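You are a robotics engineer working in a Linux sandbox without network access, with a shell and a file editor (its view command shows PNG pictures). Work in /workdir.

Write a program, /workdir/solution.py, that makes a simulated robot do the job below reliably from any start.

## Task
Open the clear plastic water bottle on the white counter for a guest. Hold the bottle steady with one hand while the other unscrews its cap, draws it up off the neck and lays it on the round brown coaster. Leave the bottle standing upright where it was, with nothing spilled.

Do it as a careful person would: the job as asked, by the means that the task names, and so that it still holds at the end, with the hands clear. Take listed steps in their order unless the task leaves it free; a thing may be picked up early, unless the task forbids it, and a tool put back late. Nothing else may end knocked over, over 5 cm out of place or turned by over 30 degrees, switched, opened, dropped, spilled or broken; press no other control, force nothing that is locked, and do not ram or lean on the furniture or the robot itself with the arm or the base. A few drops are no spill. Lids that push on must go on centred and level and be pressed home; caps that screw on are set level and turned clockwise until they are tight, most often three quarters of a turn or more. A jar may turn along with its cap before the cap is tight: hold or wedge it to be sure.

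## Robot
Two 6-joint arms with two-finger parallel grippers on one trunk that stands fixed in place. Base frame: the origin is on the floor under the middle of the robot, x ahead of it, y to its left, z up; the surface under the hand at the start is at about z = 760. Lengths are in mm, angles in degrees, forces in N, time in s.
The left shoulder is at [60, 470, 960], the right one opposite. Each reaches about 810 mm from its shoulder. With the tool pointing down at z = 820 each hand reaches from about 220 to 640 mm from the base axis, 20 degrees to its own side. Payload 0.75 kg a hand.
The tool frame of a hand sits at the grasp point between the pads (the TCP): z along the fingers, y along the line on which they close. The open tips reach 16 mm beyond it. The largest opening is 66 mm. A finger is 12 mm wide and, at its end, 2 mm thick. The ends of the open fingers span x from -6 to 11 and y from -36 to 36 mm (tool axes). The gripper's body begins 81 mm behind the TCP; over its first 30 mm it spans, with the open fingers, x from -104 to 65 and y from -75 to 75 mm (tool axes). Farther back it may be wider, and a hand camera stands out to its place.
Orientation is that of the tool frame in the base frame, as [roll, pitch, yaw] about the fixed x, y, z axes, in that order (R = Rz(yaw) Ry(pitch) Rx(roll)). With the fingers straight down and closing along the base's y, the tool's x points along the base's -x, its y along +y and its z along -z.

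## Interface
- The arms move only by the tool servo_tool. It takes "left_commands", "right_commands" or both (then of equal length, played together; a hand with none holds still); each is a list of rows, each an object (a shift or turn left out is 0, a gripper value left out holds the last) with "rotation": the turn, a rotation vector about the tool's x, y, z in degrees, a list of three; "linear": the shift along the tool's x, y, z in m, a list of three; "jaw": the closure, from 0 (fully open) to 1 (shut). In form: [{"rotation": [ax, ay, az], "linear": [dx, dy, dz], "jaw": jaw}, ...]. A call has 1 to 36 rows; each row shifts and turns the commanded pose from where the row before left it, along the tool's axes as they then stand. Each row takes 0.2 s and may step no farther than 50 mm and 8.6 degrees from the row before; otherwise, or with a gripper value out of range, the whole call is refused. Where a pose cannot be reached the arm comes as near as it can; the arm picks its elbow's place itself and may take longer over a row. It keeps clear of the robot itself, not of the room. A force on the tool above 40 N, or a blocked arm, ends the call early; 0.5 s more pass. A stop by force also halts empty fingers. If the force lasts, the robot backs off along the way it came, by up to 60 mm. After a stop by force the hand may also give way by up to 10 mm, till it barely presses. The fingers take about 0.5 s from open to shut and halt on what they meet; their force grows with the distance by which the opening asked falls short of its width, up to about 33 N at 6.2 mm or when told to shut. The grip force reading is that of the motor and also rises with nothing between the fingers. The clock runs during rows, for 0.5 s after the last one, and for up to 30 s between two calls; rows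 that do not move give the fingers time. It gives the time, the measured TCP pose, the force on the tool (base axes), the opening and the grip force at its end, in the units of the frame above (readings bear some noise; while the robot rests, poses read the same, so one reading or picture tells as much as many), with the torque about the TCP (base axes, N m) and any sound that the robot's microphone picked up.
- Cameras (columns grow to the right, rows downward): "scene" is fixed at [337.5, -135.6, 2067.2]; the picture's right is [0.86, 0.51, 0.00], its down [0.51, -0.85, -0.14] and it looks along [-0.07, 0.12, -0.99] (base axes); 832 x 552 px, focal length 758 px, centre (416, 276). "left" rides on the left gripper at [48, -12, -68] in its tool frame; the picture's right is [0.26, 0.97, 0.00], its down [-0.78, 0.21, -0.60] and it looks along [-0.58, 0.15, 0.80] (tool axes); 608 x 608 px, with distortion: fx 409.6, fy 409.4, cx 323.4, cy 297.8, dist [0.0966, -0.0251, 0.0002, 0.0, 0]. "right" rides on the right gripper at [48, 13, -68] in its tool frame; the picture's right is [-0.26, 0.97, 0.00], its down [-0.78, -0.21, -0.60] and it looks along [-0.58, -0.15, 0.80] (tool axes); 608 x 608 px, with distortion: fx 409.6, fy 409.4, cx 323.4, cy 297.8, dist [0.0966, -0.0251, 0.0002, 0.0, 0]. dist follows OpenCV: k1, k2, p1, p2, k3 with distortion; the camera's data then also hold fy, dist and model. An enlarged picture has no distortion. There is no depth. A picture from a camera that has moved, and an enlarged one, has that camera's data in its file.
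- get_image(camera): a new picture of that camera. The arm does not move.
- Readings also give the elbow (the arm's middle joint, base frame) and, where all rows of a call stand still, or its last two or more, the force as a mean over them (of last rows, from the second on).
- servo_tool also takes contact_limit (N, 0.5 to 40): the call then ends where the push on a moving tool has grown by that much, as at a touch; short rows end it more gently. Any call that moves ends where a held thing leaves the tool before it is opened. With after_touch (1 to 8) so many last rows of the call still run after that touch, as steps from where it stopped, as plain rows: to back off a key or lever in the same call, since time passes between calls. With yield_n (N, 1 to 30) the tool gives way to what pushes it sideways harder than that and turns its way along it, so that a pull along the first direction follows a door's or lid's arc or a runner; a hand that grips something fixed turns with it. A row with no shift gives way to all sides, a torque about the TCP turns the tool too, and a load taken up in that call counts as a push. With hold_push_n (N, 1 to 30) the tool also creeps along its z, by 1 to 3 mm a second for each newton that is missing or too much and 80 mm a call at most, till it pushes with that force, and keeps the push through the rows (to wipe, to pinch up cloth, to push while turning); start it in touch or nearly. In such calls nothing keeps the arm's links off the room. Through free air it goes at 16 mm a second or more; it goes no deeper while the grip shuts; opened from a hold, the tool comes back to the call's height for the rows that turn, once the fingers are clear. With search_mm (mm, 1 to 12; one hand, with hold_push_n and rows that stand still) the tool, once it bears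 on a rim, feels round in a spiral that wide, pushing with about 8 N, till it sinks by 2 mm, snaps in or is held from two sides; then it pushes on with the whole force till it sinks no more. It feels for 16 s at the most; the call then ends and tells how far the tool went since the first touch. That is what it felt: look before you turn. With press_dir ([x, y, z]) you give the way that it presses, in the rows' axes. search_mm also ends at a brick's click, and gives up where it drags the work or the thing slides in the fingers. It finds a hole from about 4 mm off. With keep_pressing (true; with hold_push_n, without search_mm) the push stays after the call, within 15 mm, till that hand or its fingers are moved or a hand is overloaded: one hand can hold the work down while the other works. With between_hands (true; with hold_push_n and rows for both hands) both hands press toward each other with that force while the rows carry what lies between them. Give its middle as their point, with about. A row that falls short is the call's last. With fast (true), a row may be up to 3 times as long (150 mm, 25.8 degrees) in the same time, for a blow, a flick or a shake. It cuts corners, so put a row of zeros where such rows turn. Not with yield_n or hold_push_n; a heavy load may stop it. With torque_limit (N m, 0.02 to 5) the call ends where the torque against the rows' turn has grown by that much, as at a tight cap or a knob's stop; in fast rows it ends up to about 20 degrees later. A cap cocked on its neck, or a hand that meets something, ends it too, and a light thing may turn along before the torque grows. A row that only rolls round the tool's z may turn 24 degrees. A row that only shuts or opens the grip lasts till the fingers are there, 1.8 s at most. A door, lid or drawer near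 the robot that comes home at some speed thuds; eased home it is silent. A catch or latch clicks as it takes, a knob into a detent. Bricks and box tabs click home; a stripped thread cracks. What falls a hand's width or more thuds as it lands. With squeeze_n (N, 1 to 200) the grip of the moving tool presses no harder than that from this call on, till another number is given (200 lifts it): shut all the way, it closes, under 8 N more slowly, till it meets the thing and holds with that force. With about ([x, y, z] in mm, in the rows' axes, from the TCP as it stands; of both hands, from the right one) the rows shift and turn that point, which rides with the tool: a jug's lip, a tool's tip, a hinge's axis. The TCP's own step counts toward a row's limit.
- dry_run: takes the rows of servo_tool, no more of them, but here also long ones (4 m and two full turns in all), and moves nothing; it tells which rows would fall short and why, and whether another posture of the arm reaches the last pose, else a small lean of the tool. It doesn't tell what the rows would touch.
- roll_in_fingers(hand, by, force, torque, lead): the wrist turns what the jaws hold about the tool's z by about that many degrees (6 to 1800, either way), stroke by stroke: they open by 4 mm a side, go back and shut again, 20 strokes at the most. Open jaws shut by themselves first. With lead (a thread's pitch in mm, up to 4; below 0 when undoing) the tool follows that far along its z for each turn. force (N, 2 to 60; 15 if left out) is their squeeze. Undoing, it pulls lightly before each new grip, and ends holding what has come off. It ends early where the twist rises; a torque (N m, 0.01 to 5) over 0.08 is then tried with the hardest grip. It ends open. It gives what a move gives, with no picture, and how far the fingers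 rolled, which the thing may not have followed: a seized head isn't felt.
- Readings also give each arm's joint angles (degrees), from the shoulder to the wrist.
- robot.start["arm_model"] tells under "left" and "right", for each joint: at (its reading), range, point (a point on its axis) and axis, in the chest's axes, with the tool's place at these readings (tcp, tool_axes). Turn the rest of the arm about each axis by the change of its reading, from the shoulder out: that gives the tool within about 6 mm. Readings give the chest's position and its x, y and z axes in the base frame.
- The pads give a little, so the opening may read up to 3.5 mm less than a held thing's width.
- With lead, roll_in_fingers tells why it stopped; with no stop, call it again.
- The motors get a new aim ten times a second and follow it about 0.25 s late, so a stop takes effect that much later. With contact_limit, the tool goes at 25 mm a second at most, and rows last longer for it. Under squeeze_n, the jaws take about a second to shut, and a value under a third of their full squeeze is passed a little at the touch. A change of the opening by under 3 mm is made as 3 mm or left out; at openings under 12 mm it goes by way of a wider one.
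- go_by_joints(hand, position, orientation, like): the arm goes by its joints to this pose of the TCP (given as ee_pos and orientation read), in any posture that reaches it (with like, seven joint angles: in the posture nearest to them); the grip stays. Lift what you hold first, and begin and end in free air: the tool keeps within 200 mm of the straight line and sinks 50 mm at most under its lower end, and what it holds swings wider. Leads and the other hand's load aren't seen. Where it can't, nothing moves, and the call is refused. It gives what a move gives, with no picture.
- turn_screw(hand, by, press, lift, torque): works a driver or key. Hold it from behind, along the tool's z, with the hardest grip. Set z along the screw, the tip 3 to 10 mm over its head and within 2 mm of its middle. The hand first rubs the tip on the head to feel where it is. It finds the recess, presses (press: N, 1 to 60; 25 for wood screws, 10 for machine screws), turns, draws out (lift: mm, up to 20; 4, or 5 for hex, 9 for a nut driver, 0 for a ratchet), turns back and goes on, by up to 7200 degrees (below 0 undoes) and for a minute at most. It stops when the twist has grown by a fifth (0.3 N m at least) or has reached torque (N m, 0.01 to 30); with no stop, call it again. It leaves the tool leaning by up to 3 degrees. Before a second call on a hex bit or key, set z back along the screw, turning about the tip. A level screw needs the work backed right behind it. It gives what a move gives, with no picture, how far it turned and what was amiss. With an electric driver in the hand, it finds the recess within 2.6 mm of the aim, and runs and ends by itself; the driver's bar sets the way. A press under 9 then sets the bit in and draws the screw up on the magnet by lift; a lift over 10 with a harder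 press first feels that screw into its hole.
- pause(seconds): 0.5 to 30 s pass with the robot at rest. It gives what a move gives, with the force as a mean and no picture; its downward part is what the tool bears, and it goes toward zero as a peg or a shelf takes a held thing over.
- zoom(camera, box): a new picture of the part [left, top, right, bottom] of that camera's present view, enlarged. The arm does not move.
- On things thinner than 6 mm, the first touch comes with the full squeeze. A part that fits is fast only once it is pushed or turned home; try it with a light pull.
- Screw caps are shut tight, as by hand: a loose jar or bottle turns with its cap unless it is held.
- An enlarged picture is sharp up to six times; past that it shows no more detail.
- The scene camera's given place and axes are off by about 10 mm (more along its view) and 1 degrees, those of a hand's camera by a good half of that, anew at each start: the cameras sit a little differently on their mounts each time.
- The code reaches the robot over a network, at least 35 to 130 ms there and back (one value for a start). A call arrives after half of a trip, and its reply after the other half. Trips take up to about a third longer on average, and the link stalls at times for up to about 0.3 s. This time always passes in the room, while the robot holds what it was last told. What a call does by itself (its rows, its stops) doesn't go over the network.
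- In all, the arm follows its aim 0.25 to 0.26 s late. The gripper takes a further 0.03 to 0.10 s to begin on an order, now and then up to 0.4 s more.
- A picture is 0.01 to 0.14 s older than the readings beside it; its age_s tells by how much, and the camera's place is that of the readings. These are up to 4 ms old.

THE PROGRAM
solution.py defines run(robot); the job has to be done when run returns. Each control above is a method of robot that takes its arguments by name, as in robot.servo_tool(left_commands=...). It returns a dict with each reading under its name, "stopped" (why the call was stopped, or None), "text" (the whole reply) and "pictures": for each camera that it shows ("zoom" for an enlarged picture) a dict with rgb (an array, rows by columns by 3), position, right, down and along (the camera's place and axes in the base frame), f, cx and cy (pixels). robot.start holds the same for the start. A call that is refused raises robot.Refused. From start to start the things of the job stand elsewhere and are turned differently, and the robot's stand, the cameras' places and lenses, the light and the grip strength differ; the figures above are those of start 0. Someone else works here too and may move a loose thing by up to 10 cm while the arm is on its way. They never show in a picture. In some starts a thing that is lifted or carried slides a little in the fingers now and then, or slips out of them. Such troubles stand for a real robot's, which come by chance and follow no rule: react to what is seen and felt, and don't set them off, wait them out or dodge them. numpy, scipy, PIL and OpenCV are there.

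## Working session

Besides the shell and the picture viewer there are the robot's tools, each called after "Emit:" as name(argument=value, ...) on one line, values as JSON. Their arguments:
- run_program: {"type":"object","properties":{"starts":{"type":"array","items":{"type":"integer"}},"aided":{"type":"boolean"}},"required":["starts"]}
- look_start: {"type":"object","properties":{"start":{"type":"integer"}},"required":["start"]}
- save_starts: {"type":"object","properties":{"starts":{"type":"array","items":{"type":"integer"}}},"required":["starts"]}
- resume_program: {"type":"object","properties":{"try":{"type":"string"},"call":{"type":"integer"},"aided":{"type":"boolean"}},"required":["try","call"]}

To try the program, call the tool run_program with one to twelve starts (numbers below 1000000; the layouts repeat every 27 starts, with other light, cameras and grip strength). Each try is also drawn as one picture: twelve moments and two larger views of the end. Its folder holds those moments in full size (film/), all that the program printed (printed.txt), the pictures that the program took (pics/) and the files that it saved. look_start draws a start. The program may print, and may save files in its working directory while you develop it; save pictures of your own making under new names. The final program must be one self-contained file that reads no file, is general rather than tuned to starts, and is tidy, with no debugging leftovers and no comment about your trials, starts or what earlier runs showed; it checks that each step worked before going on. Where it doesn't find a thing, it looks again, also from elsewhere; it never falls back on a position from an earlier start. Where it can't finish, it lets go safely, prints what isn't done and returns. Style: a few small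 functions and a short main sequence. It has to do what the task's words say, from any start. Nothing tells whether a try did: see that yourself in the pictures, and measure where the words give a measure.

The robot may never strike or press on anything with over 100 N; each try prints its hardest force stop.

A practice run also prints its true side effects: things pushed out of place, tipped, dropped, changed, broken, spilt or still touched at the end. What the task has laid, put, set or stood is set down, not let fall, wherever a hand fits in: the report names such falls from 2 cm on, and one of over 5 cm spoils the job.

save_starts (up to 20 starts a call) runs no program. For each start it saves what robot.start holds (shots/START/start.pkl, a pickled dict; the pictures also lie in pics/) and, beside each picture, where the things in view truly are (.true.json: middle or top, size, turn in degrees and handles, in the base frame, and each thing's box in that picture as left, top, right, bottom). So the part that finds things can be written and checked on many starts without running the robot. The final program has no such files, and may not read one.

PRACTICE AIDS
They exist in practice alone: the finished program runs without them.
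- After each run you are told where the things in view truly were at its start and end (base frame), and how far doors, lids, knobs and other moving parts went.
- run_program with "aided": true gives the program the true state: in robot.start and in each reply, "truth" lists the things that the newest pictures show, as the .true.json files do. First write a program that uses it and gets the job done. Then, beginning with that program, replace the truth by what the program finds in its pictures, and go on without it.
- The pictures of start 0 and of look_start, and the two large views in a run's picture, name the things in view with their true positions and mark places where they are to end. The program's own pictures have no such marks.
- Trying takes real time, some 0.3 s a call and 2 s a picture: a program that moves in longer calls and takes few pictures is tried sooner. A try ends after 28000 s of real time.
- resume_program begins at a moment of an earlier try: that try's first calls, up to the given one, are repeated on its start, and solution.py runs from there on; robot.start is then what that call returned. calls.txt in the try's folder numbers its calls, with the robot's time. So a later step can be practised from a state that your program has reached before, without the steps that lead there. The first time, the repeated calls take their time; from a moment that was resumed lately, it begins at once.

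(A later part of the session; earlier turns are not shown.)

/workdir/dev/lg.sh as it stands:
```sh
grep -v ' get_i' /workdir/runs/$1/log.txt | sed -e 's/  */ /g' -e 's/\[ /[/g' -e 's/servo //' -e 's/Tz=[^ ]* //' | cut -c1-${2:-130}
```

Emit:
run_program(starts=[1229,1148,1256,1283,1255,1282,1252,1258,1259,1265,1246,1261], aided=true)

```text
start 1229: the program ran to its end; ended at 166 s after 147 calls; force stops 0; side effects: none; picture: runs/025_start1229/film.png
truly, at the start (base frame, mm): water bottle middle [415.0, 138.0, 866.0], turned 43.0 degrees; coaster middle [282.0, -269.0, 763.0], turned 101.0 degrees; lid middle [415.0, 138.0, 970.0], turned 43.0 degrees; amber glass middle [540.0, 320.0, 821.0], turned 20.0 degrees; used clear glass middle [550.0, 180.0, 819.0], turned 0.0 degrees
truly, at the end (base frame, mm): water bottle middle [412.0, 134.0, 866.0], turned 45.0 degrees; coaster middle [281.0, -268.0, 763.0], turned 101.0 degrees; lid middle [285.0, -272.0, 772.0], turned -9.0 degrees; amber glass middle [540.0, 320.0, 821.0], turned 20.0 degrees; used clear glass middle [550.0, 180.0, 819.0], turned 0.0 degrees
truly, parts that move: top right drawer unit drawer slides from 0 (shut) to 455 (open) mm: 0 at the start, 0 to 0 on the way, 0 at the end; second right drawer unit drawer slides from 0 (shut) to 455 (open) mm: 0 at the start, 0 to 0 on the way, 0 at the end
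The bottle is open and its cap lies on the coaster.

start 1148: the program ran to its end; ended at 143 s after 111 calls; force stops 0; side effects: none; picture: runs/025_start1148/film.png
truly, at the start (base frame, mm): water bottle middle [415.0, 138.0, 866.0], turned 43.0 degrees; coaster middle [282.0, -269.0, 763.0], turned 101.0 degrees; lid middle [415.0, 138.0, 970.0], turned 43.0 degrees; amber glass middle [540.0, 320.0, 821.0], turned 20.0 degrees; used clear glass middle [550.0, 180.0, 819.0], turned 0.0 degrees
truly, at the end (base frame, mm): water bottle middle [416.0, 136.0, 866.0], turned 47.0 degrees; coaster middle [282.0, -269.0, 763.0], turned 101.0 degrees; lid middle [290.0, -267.0, 772.0], turned -67.0 degrees; amber glass middle [540.0, 320.0, 821.0], turned 20.0 degrees; used clear glass middle [550.0, 180.0, 819.0], turned 0.0 degrees
truly, parts that move: top right drawer unit drawer slides from 0 (shut) to 455 (open) mm: 0 at the start, 0 to 0 on the way, 0 at the end; second right drawer unit drawer slides from 0 (shut) to 455 (open) mm: 0 at the start, 0 to 0 on the way, 0 at the end
The bottle is open and its cap lies on the coaster.

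start 1256: the program ran to its end; ended at 164 s after 130 calls; force stops 0; side effects: none; picture: runs/025_start1256/film.png
truly, at the start (base frame, mm): water bottle middle [415.0, 138.0, 866.0], turned 43.0 degrees; coaster middle [282.0, -269.0, 763.0], turned 101.0 degrees; lid middle [415.0, 138.0, 970.0], turned 43.0 degrees; amber glass middle [540.0, 320.0, 821.0], turned 20.0 degrees; used clear glass middle [550.0, 180.0, 819.0], turned 0.0 degrees
truly, at the end (base frame, mm): water bottle middle [414.0, 135.0, 866.0], turned 46.0 degrees; coaster middle [279.0, -270.0, 763.0], turned 101.0 degrees; lid middle [290.0, -260.0, 772.0], turned -25.0 degrees; amber glass middle [540.0, 320.0, 821.0], turned 20.0 degrees; used clear glass middle [550.0, 180.0, 819.0], turned 0.0 degrees
truly, parts that move: top right drawer unit drawer slides from 0 (shut) to 455 (open) mm: 0 at the start, 0 to 0 on the way, 0 at the end
The bottle is open and its cap lies on the coaster.

start 1283: the program ran to its end; ended at 154 s after 139 calls; force stops 0; side effects: none; picture: runs/025_start1283/film.png
truly, at the start (base frame, mm): water bottle middle [415.0, 138.0, 866.0], turned 43.0 degrees; coaster middle [282.0, -269.0, 763.0], turned 101.0 degrees; lid middle [415.0, 138.0, 970.0], turned 43.0 degrees; amber glass middle [540.0, 320.0, 821.0], turned 20.0 degrees; used clear glass middle [550.0, 180.0, 819.0], turned 0.0 degrees
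truly, at the end (base frame, mm): water bottle middle [414.0, 134.0, 866.0], turned 45.0 degrees; coaster middle [283.0, -270.0, 763.0], turned 101.0 degrees; amber glass middle [540.0, 320.0, 821.0], turned 20.0 degrees; used clear glass middle [550.0, 180.0, 819.0], turned 0.0 degrees; lid middle [290.0, -275.0, 772.0], turned -21.0 degrees
truly, parts that move: top right drawer unit drawer slides from 0 (shut) to 455 (open) mm: 0 at the start, 0 to 0 on the way, 0 at the end
The bottle is open and its cap lies on the coaster.

start 1255: the program ran to its end; ended at 134 s after 102 calls; force stops 0; side effects: none; picture: runs/025_start1255/film.png
truly, at the start (base frame, mm): water bottle middle [340.0, 103.0, 866.0], turned 64.0 degrees; coaster middle [277.0, -113.0, 763.0], turned 16.0 degrees; lid middle [340.0, 103.0, 970.0], turned 64.0 degrees; used clear glass middle [550.0, 180.0, 819.0], turned 0.0 degrees; amber glass middle [540.0, 320.0, 821.0], turned 20.0 degrees
truly, at the end (base frame, mm): water bottle middle [337.0, 99.0, 866.0], turned 66.0 degrees; coaster middle [280.0, -113.0, 763.0], turned 16.0 degrees; used clear glass middle [550.0, 180.0, 819.0], turned 0.0 degrees; amber glass middle [540.0, 320.0, 821.0], turned 20.0 degrees; lid middle [281.0, -128.0, 772.0], turned -18.0 degrees
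truly, parts that move: top right drawer unit drawer slides from 0 (shut) to 455 (open) mm: 0 at the start, 0 to 0 on the way, 0 at the end; second right drawer unit drawer slides from 0 (shut) to 455 (open) mm: 0 at the start, 0 to 0 on the way, 0 at the end; third right drawer unit drawer slides from 0 (shut) to 455 (open) mm: 0 at the start, 0 to 0 on the way, 0 at the end
The bottle is open and its cap lies on the coaster.

start 1282: the program ran to its end; ended at 126 s after 118 calls; force stops 0; side effects: none; picture: runs/025_start1282/film.png
truly, at the start (base frame, mm): water bottle middle [340.0, 103.0, 866.0], turned 64.0 degrees; coaster middle [277.0, -113.0, 763.0], turned 16.0 degrees; lid middle [340.0, 103.0, 970.0], turned 64.0 degrees; amber glass middle [540.0, 320.0, 821.0], turned 20.0 degrees; used clear glass middle [550.0, 180.0, 819.0], turned 0.0 degrees
truly, at the end (base frame, mm): water bottle middle [340.0, 94.0, 866.0], turned 66.0 degrees; coaster middle [280.0, -114.0, 763.0], turned 16.0 degrees; lid middle [294.0, -135.0, 772.0], turned -35.0 degrees; amber glass middle [540.0, 320.0, 821.0], turned 20.0 degrees; used clear glass middle [550.0, 180.0, 819.0], turned 0.0 degrees
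truly, parts that move: top right drawer unit drawer slides from 0 (shut) to 455 (open) mm: 0 at the start, 0 to 0 on the way, 0 at the end; second right drawer unit drawer slides from 0 (shut) to 455 (open) mm: 0 at the start, 0 to 0 on the way, 0 at the end; third right drawer unit drawer slides from 0 (shut) to 455 (open) mm: 0 at the start, 0 to 0 on the way, 0 at the end
The bottle is open and its cap lies on the coaster.

start 1252: the program ran to its end; ended at 142 s after 99 calls; force stops 0; side effects: none; picture: runs/025_start1252/film.png
truly, at the start (base frame, mm): water bottle middle [418.0, -76.0, 866.0], turned 6.0 degrees; coaster middle [312.0, -281.0, 763.0], turned 86.0 degrees; lid middle [418.0, -76.0, 970.0], turned 6.0 degrees; used clear glass middle [600.0, 180.0, 819.0], turned 0.0 degrees
truly, at the end (base frame, mm): water bottle middle [417.0, -79.0, 866.0], turned 7.0 degrees; coaster middle [313.0, -284.0, 763.0], turned 86.0 degrees; lid middle [323.0, -273.0, 772.0], turned -62.0 degrees; used clear glass middle [600.0, 180.0, 819.0], turned 0.0 degrees
truly, parts that move: top right drawer unit drawer slides from 0 (shut) to 455 (open) mm: 0 at the start, 0 to 0 on the way, 0 at the end; second right drawer unit drawer slides from 0 (shut) to 455 (open) mm: 0 at the start, 0 to 0 on the way, 0 at the end
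The bottle is open and its cap lies on the coaster.

start 1258: the program ran to its end; ended at 129 s after 91 calls; force stops 0; side effects: none; picture: runs/025_start1258/film.png
truly, at the start (base frame, mm): water bottle middle [412.0, 68.0, 866.0], turned -66.0 degrees; coaster middle [307.0, -259.0, 763.0], turned 178.0 degrees; lid middle [412.0, 68.0, 970.0], turned -66.0 degrees; amber glass middle [590.0, 270.0, 821.0], turned 20.0 degrees; used clear glass middle [600.0, 130.0, 819.0], turned 0.0 degrees
truly, at the end (base frame, mm): water bottle middle [412.0, 63.0, 866.0], turned -67.0 degrees; coaster middle [312.0, -259.0, 763.0], turned 178.0 degrees; lid middle [305.0, -262.0, 772.0], turned -168.0 degrees; amber glass middle [590.0, 270.0, 821.0], turned 20.0 degrees; used clear glass middle [600.0, 130.0, 819.0], turned 0.0 degrees
truly, parts that move: top right drawer unit drawer slides from 0 (shut) to 455 (open) mm: 0 at the start, 0 to 0 on the way, 0 at the end; second right drawer unit drawer slides from 0 (shut) to 455 (open) mm: 0 at the start, 0 to 0 on the way, 0 at the end
The bottle is open and its cap lies on the coaster.

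start 1259: the program ran to its end; ended at 155 s after 121 calls; force stops 0; side effects: none; picture: runs/025_start1259/film.png
truly, at the start (base frame, mm): water bottle middle [316.0, 182.0, 866.0], turned -99.0 degrees; coaster middle [438.0, 124.0, 763.0], turned -107.0 degrees; lid middle [316.0, 182.0, 970.0], turned -99.0 degrees; used clear glass middle [262.0, 516.0, 819.0], turned 45.0 degrees; amber glass middle [178.0, 658.0, 821.0], turned 45.0 degrees
truly, at the end (base frame, mm): water bottle middle [315.0, 178.0, 866.0], turned -100.0 degrees; coaster middle [441.0, 123.0, 763.0], turned -107.0 degrees; used clear glass middle [262.0, 516.0, 819.0], turned 45.0 degrees; lid middle [441.0, 117.0, 772.0], turned -177.0 degrees; amber glass middle [178.0, 658.0, 821.0], turned 45.0 degrees
truly, parts that move: top right drawer unit drawer slides from 0 (shut) to 455 (open) mm: 0 at the start, 0 to 0 on the way, 0 at the end; second right drawer unit drawer slides from 0 (shut) to 455 (open) mm: 0 at the start, 0 to 0 on the way, 0 at the end; third right drawer unit drawer slides from 0 (shut) to 455 (open) mm: 0 at the start, 0 to 0 on the way, 0 at the end
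The bottle is open and its cap lies on the coaster.

start 1265: the program ran to its end; ended at 139 s after 98 calls; force stops 0; side effects: none; picture: runs/025_start1265/film.png
truly, at the start (base frame, mm): water bottle middle [388.0, -39.0, 866.0], turned 171.0 degrees; coaster middle [316.0, -212.0, 763.0], turned 75.0 degrees; lid middle [388.0, -39.0, 970.0], turned 171.0 degrees; used clear glass middle [600.0, 130.0, 819.0], turned 0.0 degrees
truly, at the end (base frame, mm): water bottle middle [384.0, -43.0, 866.0], turned 170.0 degrees; coaster middle [315.0, -213.0, 763.0], turned 76.0 degrees; lid middle [317.0, -213.0, 772.0], turned 70.0 degrees; used clear glass middle [600.0, 130.0, 819.0], turned 0.0 degrees; amber glass middle [590.0, 270.0, 821.0], turned 20.0 degrees
truly, parts that move: top right drawer unit drawer slides from 0 (shut) to 455 (open) mm: 0 at the start, 0 to 0 on the way, 0 at the end; second right drawer unit drawer slides from 0 (shut) to 455 (open) mm: 0 at the start, 0 to 0 on the way, 0 at the end; third right drawer unit drawer slides from 0 (shut) to 455 (open) mm: 0 at the start, 0 to 0 on the way, 0 at the end
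The bottle is open and its cap lies on the coaster.

start 1246: the program ran to its end; ended at 155 s after 120 calls; force stops 0; side effects: none; picture: runs/025_start1246/film.png
truly, at the start (base frame, mm): water bottle middle [573.0, 3.0, 866.0], turned 75.0 degrees; coaster middle [626.0, -141.0, 763.0], turned -96.0 degrees; lid middle [573.0, 3.0, 970.0], turned 75.0 degrees
truly, at the end (base frame, mm): water bottle middle [568.0, -4.0, 866.0], turned 82.0 degrees; coaster middle [625.0, -141.0, 763.0], turned -96.0 degrees
truly, parts that move: top right drawer unit drawer slides from 0 (shut) to 455 (open) mm: 0 at the start, 0 to 0 on the way, 0 at the end
The bottle is open and its cap lies on the coaster.

start 1261: the program ran to its end; ended at 155 s after 110 calls; force stops 0; side effects: none; picture: runs/025_start1261/film.png
truly, at the start (base frame, mm): water bottle middle [393.0, 139.0, 866.0], turned -136.0 degrees; coaster middle [456.0, -200.0, 763.0], turned -95.0 degrees; lid middle [393.0, 139.0, 970.0], turned -136.0 degrees; amber glass middle [590.0, 320.0, 821.0], turned 20.0 degrees; used clear glass middle [600.0, 180.0, 819.0], turned 0.0 degrees
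truly, at the end (base frame, mm): water bottle middle [388.0, 141.0, 866.0], turned -137.0 degrees; coaster middle [455.0, -201.0, 763.0], turned -95.0 degrees; amber glass middle [590.0, 320.0, 821.0], turned 20.0 degrees; lid middle [441.0, -204.0, 772.0], turned 110.0 degrees; used clear glass middle [600.0, 180.0, 819.0], turned 0.0 degrees
truly, parts that move: top right drawer unit drawer slides from 0 (shut) to 455 (open) mm: 0 at the start, 0 to 0 on the way, 0 at the end
The bottle is open and its cap lies on the coaster.
```

View /workdir/runs/025_start1246/film.png

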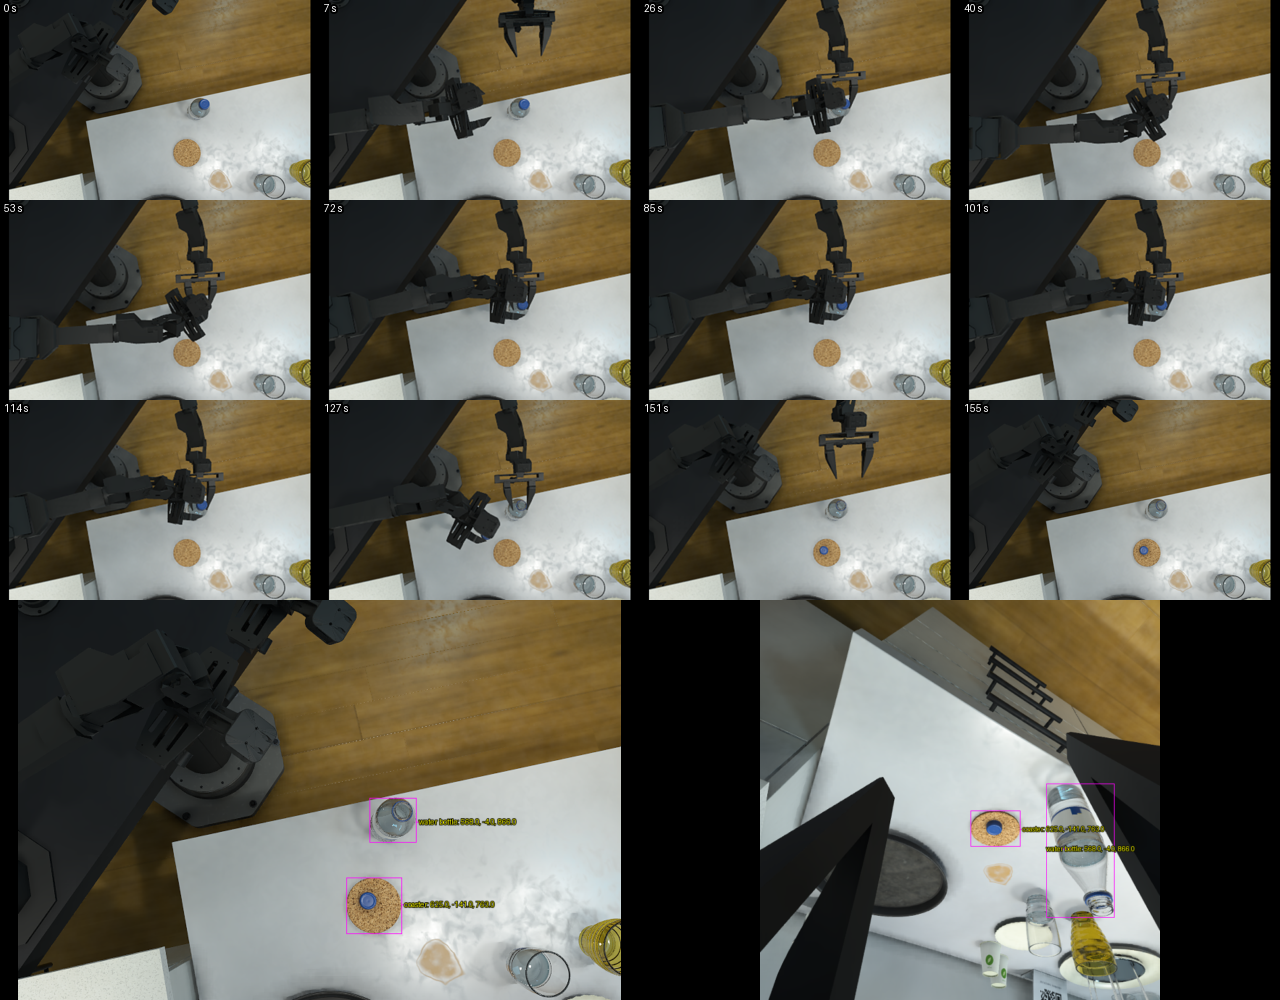

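```bash
cd /workdir; sh dev/lg.sh 025_start1246 170 | tail -45; grep -c TROUBLE runs/025_*/log.txt
```

```text
 # fit_cap ([574.2 -9.9 980.3], [4.7 -1.2 0. ], 0.00456)
86 rx6 (l z932.2 w42.6) t=103 p=[565.8 -12.8 980.2] F=[-16 -19 -2] j=[-28 37] o=65.7 g=0.1 | w [567 -3 867] y82 t0 | l [568 -3 972] y-75 t0 
 # fit_cap ([545.7 -18.4 988.3], [40. 7. 0.], 0.0472)
 # fit_cap ([573.9 -9.8 980.4], [4.6 -0.5 0. ], 0.00426)
88 rx2 jaw=1.00 (l z932.3 w42.6) t=104 p=[566.2 -12.1 980. ] F=[-16 -18 -1] j=[-28 38] o=30.4 g=32.7 | w [567 -3 867] y82 t1 | l [568 -3 972] y-75 t1 
89 rx12 (l z932.3 w42.6) t=108 p=[569.3 -15.4 988.1] F=[-20 -12 0] j=[40 39] o=30.4 g=32.6 | w [566 -4 867] y81 t0 | l [566 -4 973] y-35 t0 
90 rx2 jaw=0.00 (l z932.3 w42.6) t=109 p=[571.2 -16.9 988.4] F=[-18 -11 -1] j=[40 39] o=65.9 g=0.0 | w [567 -4 867] y81 t0 | l [567 -4 973] y-35 t0 
91 rx3 (l z932.3 w42.6) t=110 p=[565.2 -33.6 978.4] F=[21 14 -2] j=[42 39] o=65.9 g=0.1 | w [567 -4 867] y81 t0 | l [567 -4 973] y-35 t0 
92 rx7 (l z932.3 w42.6) t=112 p=[544.3 -25.3 1017.7] F=[-9 -11 -6] j=[-30 39] o=65.9 g=0.1 | w [567 -4 867] y81 t0 | l [567 -3 973] y-35 t0 
93 rx6 (l z932.4 w42.4) t=114 p=[563.3 -12.5 989.7] F=[-16 -17 -2] j=[-29 38] o=65.9 g=0.1 | w [567 -4 867] y81 t0 | l [567 -3 973] y-35 t0 
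 # fit_cap ([573.2 -9.3 979.8], [3.3 0.9 0. ], 0.00376)
 # fit_cap ([573.5 -9.3 979.8], [3.3 1.3 0. ], 0.00372)
95 rx5 (l z932.3 w42.4) t=116 p=[566.1 -11.2 980.1] F=[-17 -17 -2] j=[-28 37] o=65.9 g=0.1 | w [567 -4 867] y81 t0 | l [568 -3 973] y-34 t0 
 # fit_cap ([545.3 -17.6 988. ], [40. 7.3 0. ], 0.0469)
 # fit_cap ([573.9 -9.4 980.2], [4.8 -0.3 0. ], 0.00389)
97 rx2 jaw=1.00 (l z932.3 w42.4) t=117 p=[566.9 -12. 980.5] F=[-16 -16 0] j=[-28 38] o=30.5 g=32.6 | w [567 -3 867] y82 t0 | l [568 -3 973] y-35 t1 
98 rx12 (l z932.3 w42.4) t=120 p=[570.7 -15.5 994.7] F=[-19 -12 1] j=[40 39] o=30.5 g=33.2 | w [567 -4 867] y82 t0 | l [567 -5 980] y6 t1 
99 rx15 hold_push_n=2 (l z932.4 w42.4) t=124 p=[571.6 -18. 1024.8] F=[-14 -9 -6] j=[35 46] o=30.4 g=32.4 | w [567 -3 867] y82 t1 | l [569 -8 1009] y6 t1 
100 dry_r rx9 | w [567 -3 867] y82 t1 | l [569 -8 1010] y6 t1 every row is in reach
 # way_down (0.513, 40)
101 rx12 (l z932.4 w42.4) t=127 p=[523. -140. 1028.2] F=[6 5 -5] j=[-31 59] o=30.4 g=32.7 | w [568 -3 867] y82 t1 | l [525 -136 1022] y-56 t13 
102 rx7 (l z932.6 w42.4) t=129 p=[517.7 -141.2 888.1] F=[0 0 5] j=[-49 37] o=30.4 g=32.6 | w [568 -3 867] y82 t1 | l [520 -132 881] y-55 t9 
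 # fit_rim ([622.7 -150.3 758.4], 1)
 # find_coaster [622.7 -150.3 758.4]
104 dry_r rx3 | w [568 -3 867] y82 t1 | l [519 -132 881] y-56 t9 every row is in reach
105 rx6 (l z932.6 w42.4) t=131 p=[611.9 -148.8 800.6] F=[-14 -11 4] j=[-43 34] o=30.5 g=32.8 | w [568 -3 867] y82 t1 | l [613 -140 793] y-55 t11 
106 rx12 hold_push_n=2 (l z932.6 w42.4) t=134 p=[614.2 -147.9 782.7] F=[-14 -10 10] j=[-45 33] o=30.4 g=32.2 | w [568 -3 867] y82 t1 | l [615 -139 775] y-55 t11 
107 rx5 hold_push_n=2 (l z932.6 w42.4) t=136 p=[614.5 -147.8 782.7] F=[-10 -7 9] j=[-45 33] o=30.4 g=32.9 | w [568 -3 867] y82 t1 | l [615 -138 775] y-55 t11 
108 rx2 jaw=0.35 (l z932.6 w42.4) t=137 p=[614.8 -148.5 781.9] F=[-14 -10 9] j=[-45 33] o=42.4 g=0.1 | w [568 -3 867] y82 t1 | l [615 -137 772] y-55 t0 
109 rx5 (l z932.6 w42.4) t=139 p=[609.7 -152.2 794. ] F=[14 9 -10] j=[-41 36] o=42.4 g=0.1 | w [568 -3 867] y82 t1 | l [611 -140 772] y-54 t0 
110 rx2 jaw=0.00 (l z932.7 w42.4) t=140 p=[609.6 -152.1 794.3] F=[17 13 -9] j=[-41 36] o=65.9 g=0.0 | w [568 -3 867] y82 t1 | l [611 -140 772] y-54 t0 
111 rx8 (l z932.7 w42.4) t=142 p=[569.5 -150.7 888. ] F=[17 12 -5] j=[-38 42] o=65.9 g=0.1 | w [568 -3 867] y82 t1 | l [611 -140 772] y-54 t0 
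112 rx9 (l z932.6 w42.4) t=144 p=[567.2 -153. 1107.8] F=[-15 -12 -10] j=[-25 73] o=65.9 g=0.1 | w [568 -3 867] y82 t1 | l [611 -140 772] y-54 t0 
113 go_by right t=146 p=[282.4 -82. 1084. ] F=[11 19 8] j=[0 105] o=65.9 g=0.1 | w [568 -3 867] y82 t1 | l [611 -140 772] y-54 t0 
114 lx2 jaw=0.00 t=147 p=[563.8 0.1 931.5] F=[-1 0 1] j=[-36 -28] o=65.9 g=0.0 (r z1083.4 w65.9) | w [568 -4 866] y82 t0 | l [611 -140 772] y-54 t0 
115 lx8 t=149 p=[526.1 54.6 958.4] F=[14 -11 -6] j=[-37 -31] o=65.9 g=0.1 (r z1083.6 w65.9) | w [568 -4 866] y82 t0 | l [611 -140 772] y-54 t0 
117 lx6 t=151 p=[527.9 54. 1086.2] F=[2 0 -7] j=[-76 -19] o=65.9 g=0.0 (r z1084.0 w65.9) | w [568 -4 866] y82 t0 | l [611 -140 772] y-54 t0 
118 go_by left t=154 p=[271.8 106.6 1058.9] F=[2 -4 -7] j=[0 98] o=65.9 g=0.1 | w [568 -4 866] y82 t0 
120 zoom scene | w [568 -4 866] y82 t0 4.98 times; it has an f, cx and cy of its own
 # fit_cap ([610.6 -137.5 731.5], [0.1 -4.9 0. ], 0.00154)
 # fit_cap ([610.3 -137.7 735.8], [0.3 -4.7 0. ], 0.00164)
 # find_cap [606.7 -138.5 776. ]
 # fit_rim ([622.9 -138.6 732.4], 1)
 # find_coaster [619.5 -139.3 766. ]
 # survey ([606.7 -138.5 776. ], [619.5 -139.3 766. ])
runs/025_start1148/log.txt:0
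runs/025_start1229/log.txt:0
runs/025_start1246/log.txt:0
runs/025_start1252/log.txt:0
runs/025_start1255/log.txt:0
runs/025_start1256/log.txt:0
runs/025_start1258/log.txt:0
runs/025_start1259/log.txt:0
runs/025_start1261/log.txt:0
runs/025_start1265/log.txt:0
runs/025_start1282/log.txt:0
runs/025_start1283/log.txt:0
```

Emit:
run_program(starts=[1296,1297,1298,1299,1300,1301,1302,1303,1304,1305,1306,1307], aided=true)

```text
start 1296: the program ran to its end; ended at 134 s after 88 calls; force stops 0; side effects: none; picture: runs/026_start1296/film.png
truly, at the start (base frame, mm): water bottle middle [331.0, 37.0, 866.0], turned 2.0 degrees; coaster middle [374.0, -167.0, 763.0], turned 149.0 degrees; lid middle [331.0, 37.0, 970.0], turned 2.0 degrees; used clear glass middle [550.0, 230.0, 819.0], turned 0.0 degrees
truly, at the end (base frame, mm): water bottle middle [332.0, 33.0, 866.0], turned 4.0 degrees; coaster middle [372.0, -162.0, 763.0], turned 149.0 degrees; lid middle [380.0, -167.0, 772.0], turned -140.0 degrees
The bottle is open and its cap lies on the coaster.

start 1297: the program ran to its end; ended at 121 s after 88 calls; force stops 0; side effects: none; picture: runs/026_start1297/film.png
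truly, at the start (base frame, mm): water bottle middle [466.0, -2.0, 866.0], turned -23.0 degrees; coaster middle [345.0, -54.0, 763.0], turned -79.0 degrees; lid middle [466.0, -2.0, 970.0], turned -23.0 degrees; used clear glass middle [600.0, 230.0, 819.0], turned 0.0 degrees; amber glass middle [590.0, 370.0, 821.0], turned 20.0 degrees
truly, at the end (base frame, mm): water bottle middle [466.0, -7.0, 866.0], turned -22.0 degrees; coaster middle [342.0, -49.0, 763.0], turned -79.0 degrees; lid middle [338.0, -52.0, 772.0], turned -141.0 degrees; used clear glass middle [600.0, 230.0, 819.0], turned 0.0 degrees; amber glass middle [590.0, 370.0, 821.0], turned 20.0 degrees
truly, parts that move: top right drawer unit drawer slides from 0 (shut) to 455 (open) mm: 0 at the start, 0 to 0 on the way, 0 at the end
The bottle is open and its cap lies on the coaster.

start 1298: the program ran to its end; ended at 173 s after 136 calls; force stops 0; side effects: none; picture: runs/026_start1298/film.png
truly, at the start (base frame, mm): water bottle middle [372.0, 156.0, 866.0], turned -178.0 degrees; coaster middle [420.0, -250.0, 763.0], turned 165.0 degrees; lid middle [372.0, 156.0, 970.0], turned -178.0 degrees; amber glass middle [590.0, 370.0, 821.0], turned 20.0 degrees
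truly, at the end (base frame, mm): water bottle middle [368.0, 150.0, 866.0], turned -176.0 degrees; coaster middle [419.0, -252.0, 763.0], turned 165.0 degrees; lid middle [412.0, -258.0, 772.0], turned 16.0 degrees; amber glass middle [590.0, 370.0, 821.0], turned 20.0 degrees; used clear glass middle [600.0, 230.0, 819.0], turned 0.0 degrees
truly, parts that move: top right drawer unit drawer slides from 0 (shut) to 455 (open) mm: 0 at the start, 0 to 0 on the way, 0 at the end; second right drawer unit drawer slides from 0 (shut) to 455 (open) mm: 0 at the start, 0 to 0 on the way, 0 at the end
The bottle is open and its cap lies on the coaster.

start 1299: the program ran to its end; ended at 136 s after 94 calls; force stops 0; side effects: none; picture: runs/026_start1299/film.png
truly, at the start (base frame, mm): water bottle middle [357.0, -34.0, 866.0], turned 4.0 degrees; coaster middle [440.0, -337.0, 763.0], turned -144.0 degrees; lid middle [357.0, -34.0, 970.0], turned 4.0 degrees; used clear glass middle [600.0, 130.0, 819.0], turned 0.0 degrees; amber glass middle [590.0, 270.0, 821.0], turned 20.0 degrees
truly, at the end (base frame, mm): water bottle middle [352.0, -41.0, 866.0], turned 3.0 degrees; coaster middle [435.0, -343.0, 763.0], turned -144.0 degrees; lid middle [437.0, -342.0, 772.0], turned -147.0 degrees; used clear glass middle [600.0, 130.0, 819.0], turned 0.0 degrees; amber glass middle [590.0, 270.0, 821.0], turned 20.0 degrees
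truly, parts that move: top right drawer unit drawer slides from 0 (shut) to 455 (open) mm: 0 at the start, 0 to 0 on the way, 0 at the end
The bottle is open and its cap lies on the coaster.

start 1300: the program ran to its end; ended at 164 s after 127 calls; force stops 0; side effects: none; picture: runs/026_start1300/film.png
truly, at the start (base frame, mm): water bottle middle [573.0, 3.0, 866.0], turned 75.0 degrees; coaster middle [627.0, -141.0, 763.0], turned -96.0 degrees; lid middle [573.0, 3.0, 970.0], turned 75.0 degrees
truly, at the end (base frame, mm): water bottle middle [569.0, -1.0, 866.0], turned 81.0 degrees; coaster middle [625.0, -143.0, 763.0], turned -96.0 degrees
truly, parts that move: top right drawer unit drawer slides from 0 (shut) to 455 (open) mm: 0 at the start, 0 to 0 on the way, 0 at the end
The bottle is open and its cap lies on the coaster.

start 1301: the program ran to its end; ended at 134 s after 97 calls; force stops 0; side effects: none; picture: runs/026_start1301/film.png
truly, at the start (base frame, mm): water bottle middle [438.0, -63.0, 866.0], turned 150.0 degrees; coaster middle [388.0, -186.0, 763.0], turned -63.0 degrees; lid middle [438.0, -63.0, 970.0], turned 150.0 degrees; used clear glass middle [600.0, 130.0, 819.0], turned 0.0 degrees
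truly, at the end (base frame, mm): water bottle middle [437.0, -66.0, 866.0], turned 154.0 degrees; coaster middle [386.0, -181.0, 763.0], turned -63.0 degrees; lid middle [380.0, -185.0, 772.0], turned 42.0 degrees; used clear glass middle [600.0, 130.0, 819.0], turned 0.0 degrees
truly, parts that move: top right drawer unit drawer slides from 0 (shut) to 455 (open) mm: 0 at the start, 0 to 0 on the way, 0 at the end
The bottle is open and its cap lies on the coaster.

start 1302: the program ran to its end; ended at 130 s after 95 calls; force stops 0; side effects: none; picture: runs/026_start1302/film.png
truly, at the start (base frame, mm): water bottle middle [302.0, -38.0, 866.0], turned -34.0 degrees; coaster middle [434.0, -160.0, 763.0], turned 51.0 degrees; lid middle [302.0, -38.0, 970.0], turned -35.0 degrees; used clear glass middle [600.0, 180.0, 819.0], turned 0.0 degrees
truly, at the end (base frame, mm): water bottle middle [301.0, -42.0, 866.0], turned -33.0 degrees; coaster middle [431.0, -161.0, 763.0], turned 51.0 degrees; lid middle [434.0, -162.0, 772.0], turned -162.0 degrees; used clear glass middle [600.0, 180.0, 819.0], turned 0.0 degrees
truly, parts that move: top right drawer unit drawer slides from 0 (shut) to 455 (open) mm: 0 at the start, 0 to 0 on the way, 0 at the end; second right drawer unit drawer slides from 0 (shut) to 455 (open) mm: 0 at the start, 0 to 0 on the way, 0 at the end; third right drawer unit drawer slides from 0 (shut) to 455 (open) mm: 0 at the start, 0 to 0 on the way, 0 at the end
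The bottle is open and its cap lies on the coaster.

start 1303: the program ran to its end; ended at 133 s after 94 calls; force stops 0; side effects: none; picture: runs/026_start1303/film.png
truly, at the start (base frame, mm): water bottle middle [406.0, -85.0, 866.0], turned 174.0 degrees; coaster middle [486.0, -207.0, 763.0], turned -180.0 degrees; lid middle [406.0, -85.0, 970.0], turned 174.0 degrees; used clear glass middle [600.0, 180.0, 819.0], turned 0.0 degrees
truly, at the end (base frame, mm): water bottle middle [404.0, -88.0, 866.0], turned 176.0 degrees; coaster middle [488.0, -214.0, 763.0], turned 180.0 degrees; lid middle [481.0, -219.0, 772.0], turned 75.0 degrees; used clear glass middle [600.0, 180.0, 819.0], turned 0.0 degrees
truly, parts that move: top right drawer unit drawer slides from 0 (shut) to 455 (open) mm: 0 at the start, 0 to 0 on the way, 0 at the end
The bottle is open and its cap lies on the coaster.

start 1304: the program ran to its end; ended at 136 s after 98 calls; force stops 0; side effects: none; picture: runs/026_start1304/film.png
truly, at the start (base frame, mm): water bottle middle [338.0, 7.0, 866.0], turned -122.0 degrees; coaster middle [338.0, -265.0, 763.0], turned -8.0 degrees; lid middle [338.0, 7.0, 970.0], turned -122.0 degrees; used clear glass middle [600.0, 80.0, 819.0], turned 0.0 degrees; amber glass middle [590.0, 220.0, 821.0], turned 20.0 degrees
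truly, at the end (base frame, mm): water bottle middle [335.0, 3.0, 866.0], turned -121.0 degrees; coaster middle [337.0, -270.0, 763.0], turned -7.0 degrees; lid middle [336.0, -278.0, 772.0], turned 92.0 degrees; used clear glass middle [600.0, 80.0, 819.0], turned 0.0 degrees; amber glass middle [590.0, 220.0, 821.0], turned 20.0 degrees
truly, parts that move: top right drawer unit drawer slides from 0 (shut) to 455 (open) mm: 0 at the start, 0 to 0 on the way, 0 at the end
The bottle is open and its cap lies on the coaster.

start 1305: the program ran to its end; ended at 137 s after 92 calls; force stops 0; side effects: none; picture: runs/026_start1305/film.png
truly, at the start (base frame, mm): water bottle middle [353.0, -25.0, 866.0], turned 116.0 degrees; coaster middle [369.0, -223.0, 763.0], turned -178.0 degrees; lid middle [353.0, -25.0, 970.0], turned 116.0 degrees; used clear glass middle [550.0, 180.0, 819.0], turned 0.0 degrees; amber glass middle [540.0, 320.0, 821.0], turned 20.0 degrees
truly, at the end (base frame, mm): water bottle middle [349.0, -31.0, 866.0], turned 117.0 degrees; coaster middle [369.0, -229.0, 763.0], turned -178.0 degrees; lid middle [361.0, -230.0, 772.0], turned -12.0 degrees; used clear glass middle [550.0, 180.0, 819.0], turned 0.0 degrees; amber glass middle [540.0, 320.0, 821.0], turned 20.0 degrees
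truly, parts that move: second right drawer unit drawer slides from 0 (shut) to 455 (open) mm: 0 at the start, 0 to 0 on the way, 0 at the end
The bottle is open and its cap lies on the coaster.

start 1306: the program ran to its end; ended at 201 s after 178 calls; force stops 0; side effects: none; picture: runs/026_start1306/film.png
truly, at the start (base frame, mm): water bottle middle [418.0, -76.0, 866.0], turned 6.0 degrees; coaster middle [312.0, -281.0, 763.0], turned 86.0 degrees; lid middle [418.0, -76.0, 970.0], turned 6.0 degrees; used clear glass middle [600.0, 180.0, 819.0], turned 0.0 degrees
truly, at the end (base frame, mm): water bottle middle [417.0, -80.0, 866.0], turned 8.0 degrees; coaster middle [313.0, -280.0, 763.0], turned 86.0 degrees; lid middle [313.0, -273.0, 772.0], turned -23.0 degrees; used clear glass middle [600.0, 180.0, 819.0], turned 0.0 degrees
truly, parts that move: top right drawer unit drawer slides from 0 (shut) to 455 (open) mm: 0 at the start, 0 to 0 on the way, 0 at the end; second right drawer unit drawer slides from 0 (shut) to 455 (open) mm: 0 at the start, 0 to 0 on the way, 0 at the end; third right drawer unit drawer slides from 0 (shut) to 455 (open) mm: 0 at the start, 0 to 0 on the way, 0 at the end
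The bottle is open and its cap lies on the coaster.

start 1307: the program ran to its end; ended at 132 s after 94 calls; force stops 0; side effects: none; picture: runs/026_start1307/film.png
truly, at the start (base frame, mm): water bottle middle [325.0, -21.0, 866.0], turned 45.0 degrees; coaster middle [474.0, -348.0, 763.0], turned -131.0 degrees; lid middle [325.0, -21.0, 970.0], turned 45.0 degrees; used clear glass middle [600.0, 130.0, 819.0], turned 0.0 degrees; amber glass middle [590.0, 270.0, 821.0], turned 20.0 degrees
truly, at the end (base frame, mm): water bottle middle [319.0, -27.0, 866.0], turned 45.0 degrees; coaster middle [470.0, -353.0, 763.0], turned -131.0 degrees; lid middle [469.0, -355.0, 772.0], turned -113.0 degrees; used clear glass middle [600.0, 130.0, 819.0], turned 0.0 degrees; amber glass middle [590.0, 270.0, 821.0], turned 20.0 degrees
The bottle is open and its cap lies on the coaster.
```

Emit:
run_program(starts=[1308,1309,1310,1311,1312,1313,1314,1315,1316,1317,1318,1319], aided=true)

```text
start 1308: the program ran to its end; ended at 137 s after 106 calls; force stops 0; side effects: none; picture: runs/027_start1308/film.png
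truly, at the start (base frame, mm): water bottle middle [401.0, 10.0, 866.0], turned -38.0 degrees; coaster middle [353.0, -110.0, 763.0], turned 164.0 degrees; lid middle [401.0, 10.0, 970.0], turned -38.0 degrees; used clear glass middle [550.0, 180.0, 819.0], turned 0.0 degrees; amber glass middle [540.0, 320.0, 821.0], turned 20.0 degrees
truly, at the end (base frame, mm): water bottle middle [399.0, 5.0, 866.0], turned -38.0 degrees; coaster middle [354.0, -115.0, 763.0], turned 164.0 degrees; lid middle [348.0, -117.0, 772.0], turned -153.0 degrees; used clear glass middle [550.0, 180.0, 819.0], turned 0.0 degrees; amber glass middle [540.0, 320.0, 821.0], turned 20.0 degrees
truly, parts that move: top right drawer unit drawer slides from 0 (shut) to 455 (open) mm: 0 at the start, 0 to 0 on the way, 0 at the end
The bottle is open and its cap lies on the coaster.

start 1309: the program ran to its end; ended at 129 s after 116 calls; force stops 0; side effects: none; picture: runs/027_start1309/film.png
truly, at the start (base frame, mm): water bottle middle [340.0, 103.0, 866.0], turned 64.0 degrees; coaster middle [277.0, -113.0, 763.0], turned 16.0 degrees; lid middle [340.0, 103.0, 970.0], turned 64.0 degrees; amber glass middle [540.0, 320.0, 821.0], turned 20.0 degrees; used clear glass middle [550.0, 180.0, 819.0], turned 0.0 degrees
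truly, at the end (base frame, mm): water bottle middle [338.0, 100.0, 866.0], turned 65.0 degrees; coaster middle [280.0, -113.0, 763.0], turned 16.0 degrees; lid middle [282.0, -124.0, 772.0], turned -15.0 degrees; amber glass middle [540.0, 320.0, 821.0], turned 20.0 degrees; used clear glass middle [550.0, 180.0, 819.0], turned 0.0 degrees
truly, parts that move: top right drawer unit drawer slides from 0 (shut) to 455 (open) mm: 0 at the start, 0 to 0 on the way, 0 at the end; second right drawer unit drawer slides from 0 (shut) to 455 (open) mm: 0 at the start, 0 to 0 on the way, 0 at the end; third right drawer unit drawer slides from 0 (shut) to 455 (open) mm: 0 at the start, 0 to 0 on the way, 0 at the end
The bottle is open and its cap lies on the coaster.

start 1310: the program ran to its end; ended at 139 s after 130 calls; force stops 0; side effects: none; picture: runs/027_start1310/film.png
truly, at the start (base frame, mm): water bottle middle [415.0, 138.0, 866.0], turned 43.0 degrees; coaster middle [282.0, -269.0, 763.0], turned 101.0 degrees; lid middle [415.0, 138.0, 970.0], turned 43.0 degrees; amber glass middle [540.0, 320.0, 821.0], turned 20.0 degrees; used clear glass middle [550.0, 180.0, 819.0], turned 0.0 degrees
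truly, at the end (base frame, mm): water bottle middle [413.0, 133.0, 866.0], turned 44.0 degrees; coaster middle [281.0, -268.0, 763.0], turned 101.0 degrees; lid middle [291.0, -267.0, 772.0], turned -60.0 degrees; amber glass middle [540.0, 320.0, 821.0], turned 20.0 degrees; used clear glass middle [550.0, 180.0, 819.0], turned 0.0 degrees
The bottle is open and its cap lies on the coaster.

start 1311: the program ran to its end; ended at 121 s after 94 calls; force stops 0; side effects: none; picture: runs/027_start1311/film.png
truly, at the start (base frame, mm): water bottle middle [452.0, -6.0, 866.0], turned -144.0 degrees; coaster middle [438.0, -180.0, 763.0], turned 40.0 degrees; lid middle [452.0, -6.0, 970.0], turned -144.0 degrees
truly, at the end (base frame, mm): water bottle middle [450.0, -15.0, 866.0], turned -143.0 degrees; coaster middle [435.0, -176.0, 763.0], turned 40.0 degrees; lid middle [429.0, -179.0, 772.0], turned 80.0 degrees; used clear glass middle [600.0, 180.0, 819.0], turned 0.0 degrees
truly, parts that move: top right drawer unit drawer slides from 0 (shut) to 455 (open) mm: 0 at the start, 0 to 0 on the way, 0 at the end
The bottle is open and its cap lies on the coaster.

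start 1312: the program ran to its end; ended at 128 s after 101 calls; force stops 0; side effects: none; picture: runs/027_start1312/film.png
truly, at the start (base frame, mm): water bottle middle [412.0, 68.0, 866.0], turned -66.0 degrees; coaster middle [307.0, -259.0, 763.0], turned 178.0 degrees; lid middle [412.0, 68.0, 970.0], turned -66.0 degrees; used clear glass middle [600.0, 130.0, 819.0], turned 0.0 degrees; amber glass middle [590.0, 270.0, 821.0], turned 20.0 degrees
truly, at the end (base frame, mm): water bottle middle [411.0, 63.0, 866.0], turned -66.0 degrees; coaster middle [308.0, -258.0, 763.0], turned 178.0 degrees; lid middle [304.0, -260.0, 772.0], turned -176.0 degrees; amber glass middle [590.0, 270.0, 821.0], turned 20.0 degrees; used clear glass middle [600.0, 130.0, 819.0], turned 0.0 degrees
truly, parts that move: top right drawer unit drawer slides from 0 (shut) to 455 (open) mm: 0 at the start, 0 to 0 on the way, 0 at the end; second right drawer unit drawer slides from 0 (shut) to 455 (open) mm: 0 at the start, 0 to 0 on the way, 0 at the end
The bottle is open and its cap lies on the coaster.

start 1313: the program ran to its end; ended at 150 s after 114 calls; force stops 0; side effects: none; picture: runs/027_start1313/film.png
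truly, at the start (base frame, mm): water bottle middle [316.0, 182.0, 866.0], turned -99.0 degrees; coaster middle [438.0, 124.0, 763.0], turned -107.0 degrees; lid middle [316.0, 182.0, 970.0], turned -99.0 degrees; used clear glass middle [262.0, 516.0, 819.0], turned 45.0 degrees
truly, at the end (base frame, mm): water bottle middle [313.0, 176.0, 866.0], turned -99.0 degrees; coaster middle [441.0, 123.0, 763.0], turned -107.0 degrees; used clear glass middle [262.0, 516.0, 819.0], turned 45.0 degrees; lid middle [441.0, 118.0, 772.0], turned -166.0 degrees
truly, parts that move: top right drawer unit drawer slides from 0 (shut) to 455 (open) mm: 0 at the start, 0 to 0 on the way, 0 at the end; second right drawer unit drawer slides from 0 (shut) to 455 (open) mm: 0 at the start, 0 to 0 on the way, 0 at the end; third right drawer unit drawer slides from 0 (shut) to 455 (open) mm: 0 at the start, 0 to 0 on the way, 0 at the end
The bottle is open and its cap lies on the coaster.

start 1314: the program ran to its end; ended at 152 s after 107 calls; force stops 0; side effects: none; picture: runs/027_start1314/film.png
truly, at the start (base frame, mm): water bottle middle [490.0, -88.0, 866.0], turned -37.0 degrees; coaster middle [370.0, -163.0, 763.0], turned 13.0 degrees; lid middle [490.0, -88.0, 970.0], turned -37.0 degrees; used clear glass middle [600.0, 130.0, 819.0], turned 0.0 degrees
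truly, at the end (base frame, mm): water bottle middle [487.0, -91.0, 866.0], turned -38.0 degrees; coaster middle [368.0, -159.0, 763.0], turned 13.0 degrees; lid middle [353.0, -167.0, 772.0], turned -133.0 degrees; used clear glass middle [600.0, 130.0, 819.0], turned 0.0 degrees
truly, parts that move: top right drawer unit drawer slides from 0 (shut) to 455 (open) mm: 0 at the start, 0 to 0 on the way, 0 at the end; second right drawer unit drawer slides from 0 (shut) to 455 (open) mm: 0 at the start, 0 to 0 on the way, 0 at the end; third right drawer unit drawer slides from 0 (shut) to 455 (open) mm: 0 at the start, 0 to 0 on the way, 0 at the end
The bottle is open and its cap lies on the coaster.

start 1315: the program ran to its end; ended at 158 s after 110 calls; force stops 0; side effects: none; picture: runs/027_start1315/film.png
truly, at the start (base frame, mm): water bottle middle [393.0, 139.0, 866.0], turned -136.0 degrees; coaster middle [456.0, -200.0, 763.0], turned -95.0 degrees; lid middle [393.0, 139.0, 970.0], turned -136.0 degrees
truly, at the end (base frame, mm): water bottle middle [392.0, 136.0, 866.0], turned -136.0 degrees; coaster middle [456.0, -200.0, 763.0], turned -95.0 degrees; lid middle [444.0, -199.0, 772.0], turned 85.0 degrees
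truly, parts that move: top right drawer unit drawer slides from 0 (shut) to 455 (open) mm: 0 at the start, 0 to 0 on the way, 0 at the end
The bottle is open and its cap lies on the coaster.

start 1316: the program ran to its end; ended at 132 s after 97 calls; force stops 0; side effects: none; picture: runs/027_start1316/film.png
truly, at the start (base frame, mm): water bottle middle [399.0, 11.0, 866.0], turned -140.0 degrees; coaster middle [356.0, -231.0, 763.0], turned 65.0 degrees; lid middle [399.0, 11.0, 970.0], turned -140.0 degrees; used clear glass middle [600.0, 230.0, 819.0], turned 0.0 degrees
truly, at the end (base frame, mm): water bottle middle [395.0, 5.0, 866.0], turned -140.0 degrees; coaster middle [354.0, -226.0, 763.0], turned 65.0 degrees; lid middle [353.0, -224.0, 772.0], turned 103.0 degrees; used clear glass middle [600.0, 230.0, 819.0], turned 0.0 degrees
truly, parts that move: top right drawer unit drawer slides from 0 (shut) to 455 (open) mm: 0 at the start, 0 to 0 on the way, 0 at the end
The bottle is open and its cap lies on the coaster.

start 1317: the program ran to its end; ended at 126 s after 88 calls; force stops 0; side effects: none; picture: runs/027_start1317/film.png
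truly, at the start (base frame, mm): water bottle middle [311.0, 126.0, 866.0], turned -129.0 degrees; coaster middle [350.0, -39.0, 763.0], turned -58.0 degrees; lid middle [311.0, 126.0, 970.0], turned -129.0 degrees; amber glass middle [540.0, 320.0, 821.0], turned 20.0 degrees; used clear glass middle [550.0, 180.0, 819.0], turned 0.0 degrees
truly, at the end (base frame, mm): water bottle middle [303.0, 125.0, 866.0], turned -131.0 degrees; coaster middle [347.0, -35.0, 763.0], turned -58.0 degrees; amber glass middle [540.0, 320.0, 821.0], turned 20.0 degrees; used clear glass middle [550.0, 180.0, 819.0], turned 0.0 degrees
The bottle is open and its cap lies on the coaster.

start 1318: the program ran to its end; ended at 134 s after 96 calls; force stops 0; side effects: none; picture: runs/027_start1318/film.png
truly, at the start (base frame, mm): water bottle middle [391.0, 65.0, 866.0], turned -62.0 degrees; coaster middle [357.0, -87.0, 763.0], turned -51.0 degrees; lid middle [391.0, 65.0, 970.0], turned -62.0 degrees; used clear glass middle [550.0, 230.0, 819.0], turned 0.0 degrees; amber glass middle [540.0, 370.0, 821.0], turned 20.0 degrees
truly, at the end (base frame, mm): water bottle middle [394.0, 64.0, 866.0], turned -58.0 degrees; coaster middle [356.0, -88.0, 763.0], turned -50.0 degrees; lid middle [349.0, -77.0, 772.0], turned -165.0 degrees; used clear glass middle [550.0, 230.0, 819.0], turned 0.0 degrees; amber glass middle [540.0, 370.0, 821.0], turned 20.0 degrees
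truly, parts that move: top right drawer unit drawer slides from 0 (shut) to 455 (open) mm: 0 at the start, 0 to 0 on the way, 0 at the end; second right drawer unit drawer slides from 0 (shut) to 455 (open) mm: 0 at the start, 0 to 0 on the way, 0 at the end; third right drawer unit drawer slides from 0 (shut) to 455 (open) mm: 0 at the start, 0 to 0 on the way, 0 at the end
The bottle is open and its cap lies on the coaster.

start 1319: the program ran to its end; ended at 151 s after 116 calls; force stops 0; side effects: none; picture: runs/027_start1319/film.png
truly, at the start (base frame, mm): water bottle middle [388.0, -39.0, 866.0], turned 171.0 degrees; coaster middle [316.0, -212.0, 763.0], turned 75.0 degrees; lid middle [388.0, -39.0, 970.0], turned 171.0 degrees; used clear glass middle [600.0, 130.0, 819.0], turned 0.0 degrees
truly, at the end (base frame, mm): water bottle middle [385.0, -43.0, 866.0], turned 171.0 degrees; coaster middle [320.0, -218.0, 763.0], turned 76.0 degrees; lid middle [317.0, -219.0, 772.0], turned 81.0 degrees; used clear glass middle [600.0, 130.0, 819.0], turned 0.0 degrees
truly, parts that move: top right drawer unit drawer slides from 0 (shut) to 455 (open) mm: 0 at the start, 0 to 0 on the way, 0 at the end; second right drawer unit drawer slides from 0 (shut) to 455 (open) mm: 0 at the start, 0 to 0 on the way, 0 at the end; third right drawer unit drawer slides from 0 (shut) to 455 (open) mm: 0 at the start, 0 to 0 on the way, 0 at the end
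The bottle is open and its cap lies on the coaster.
```

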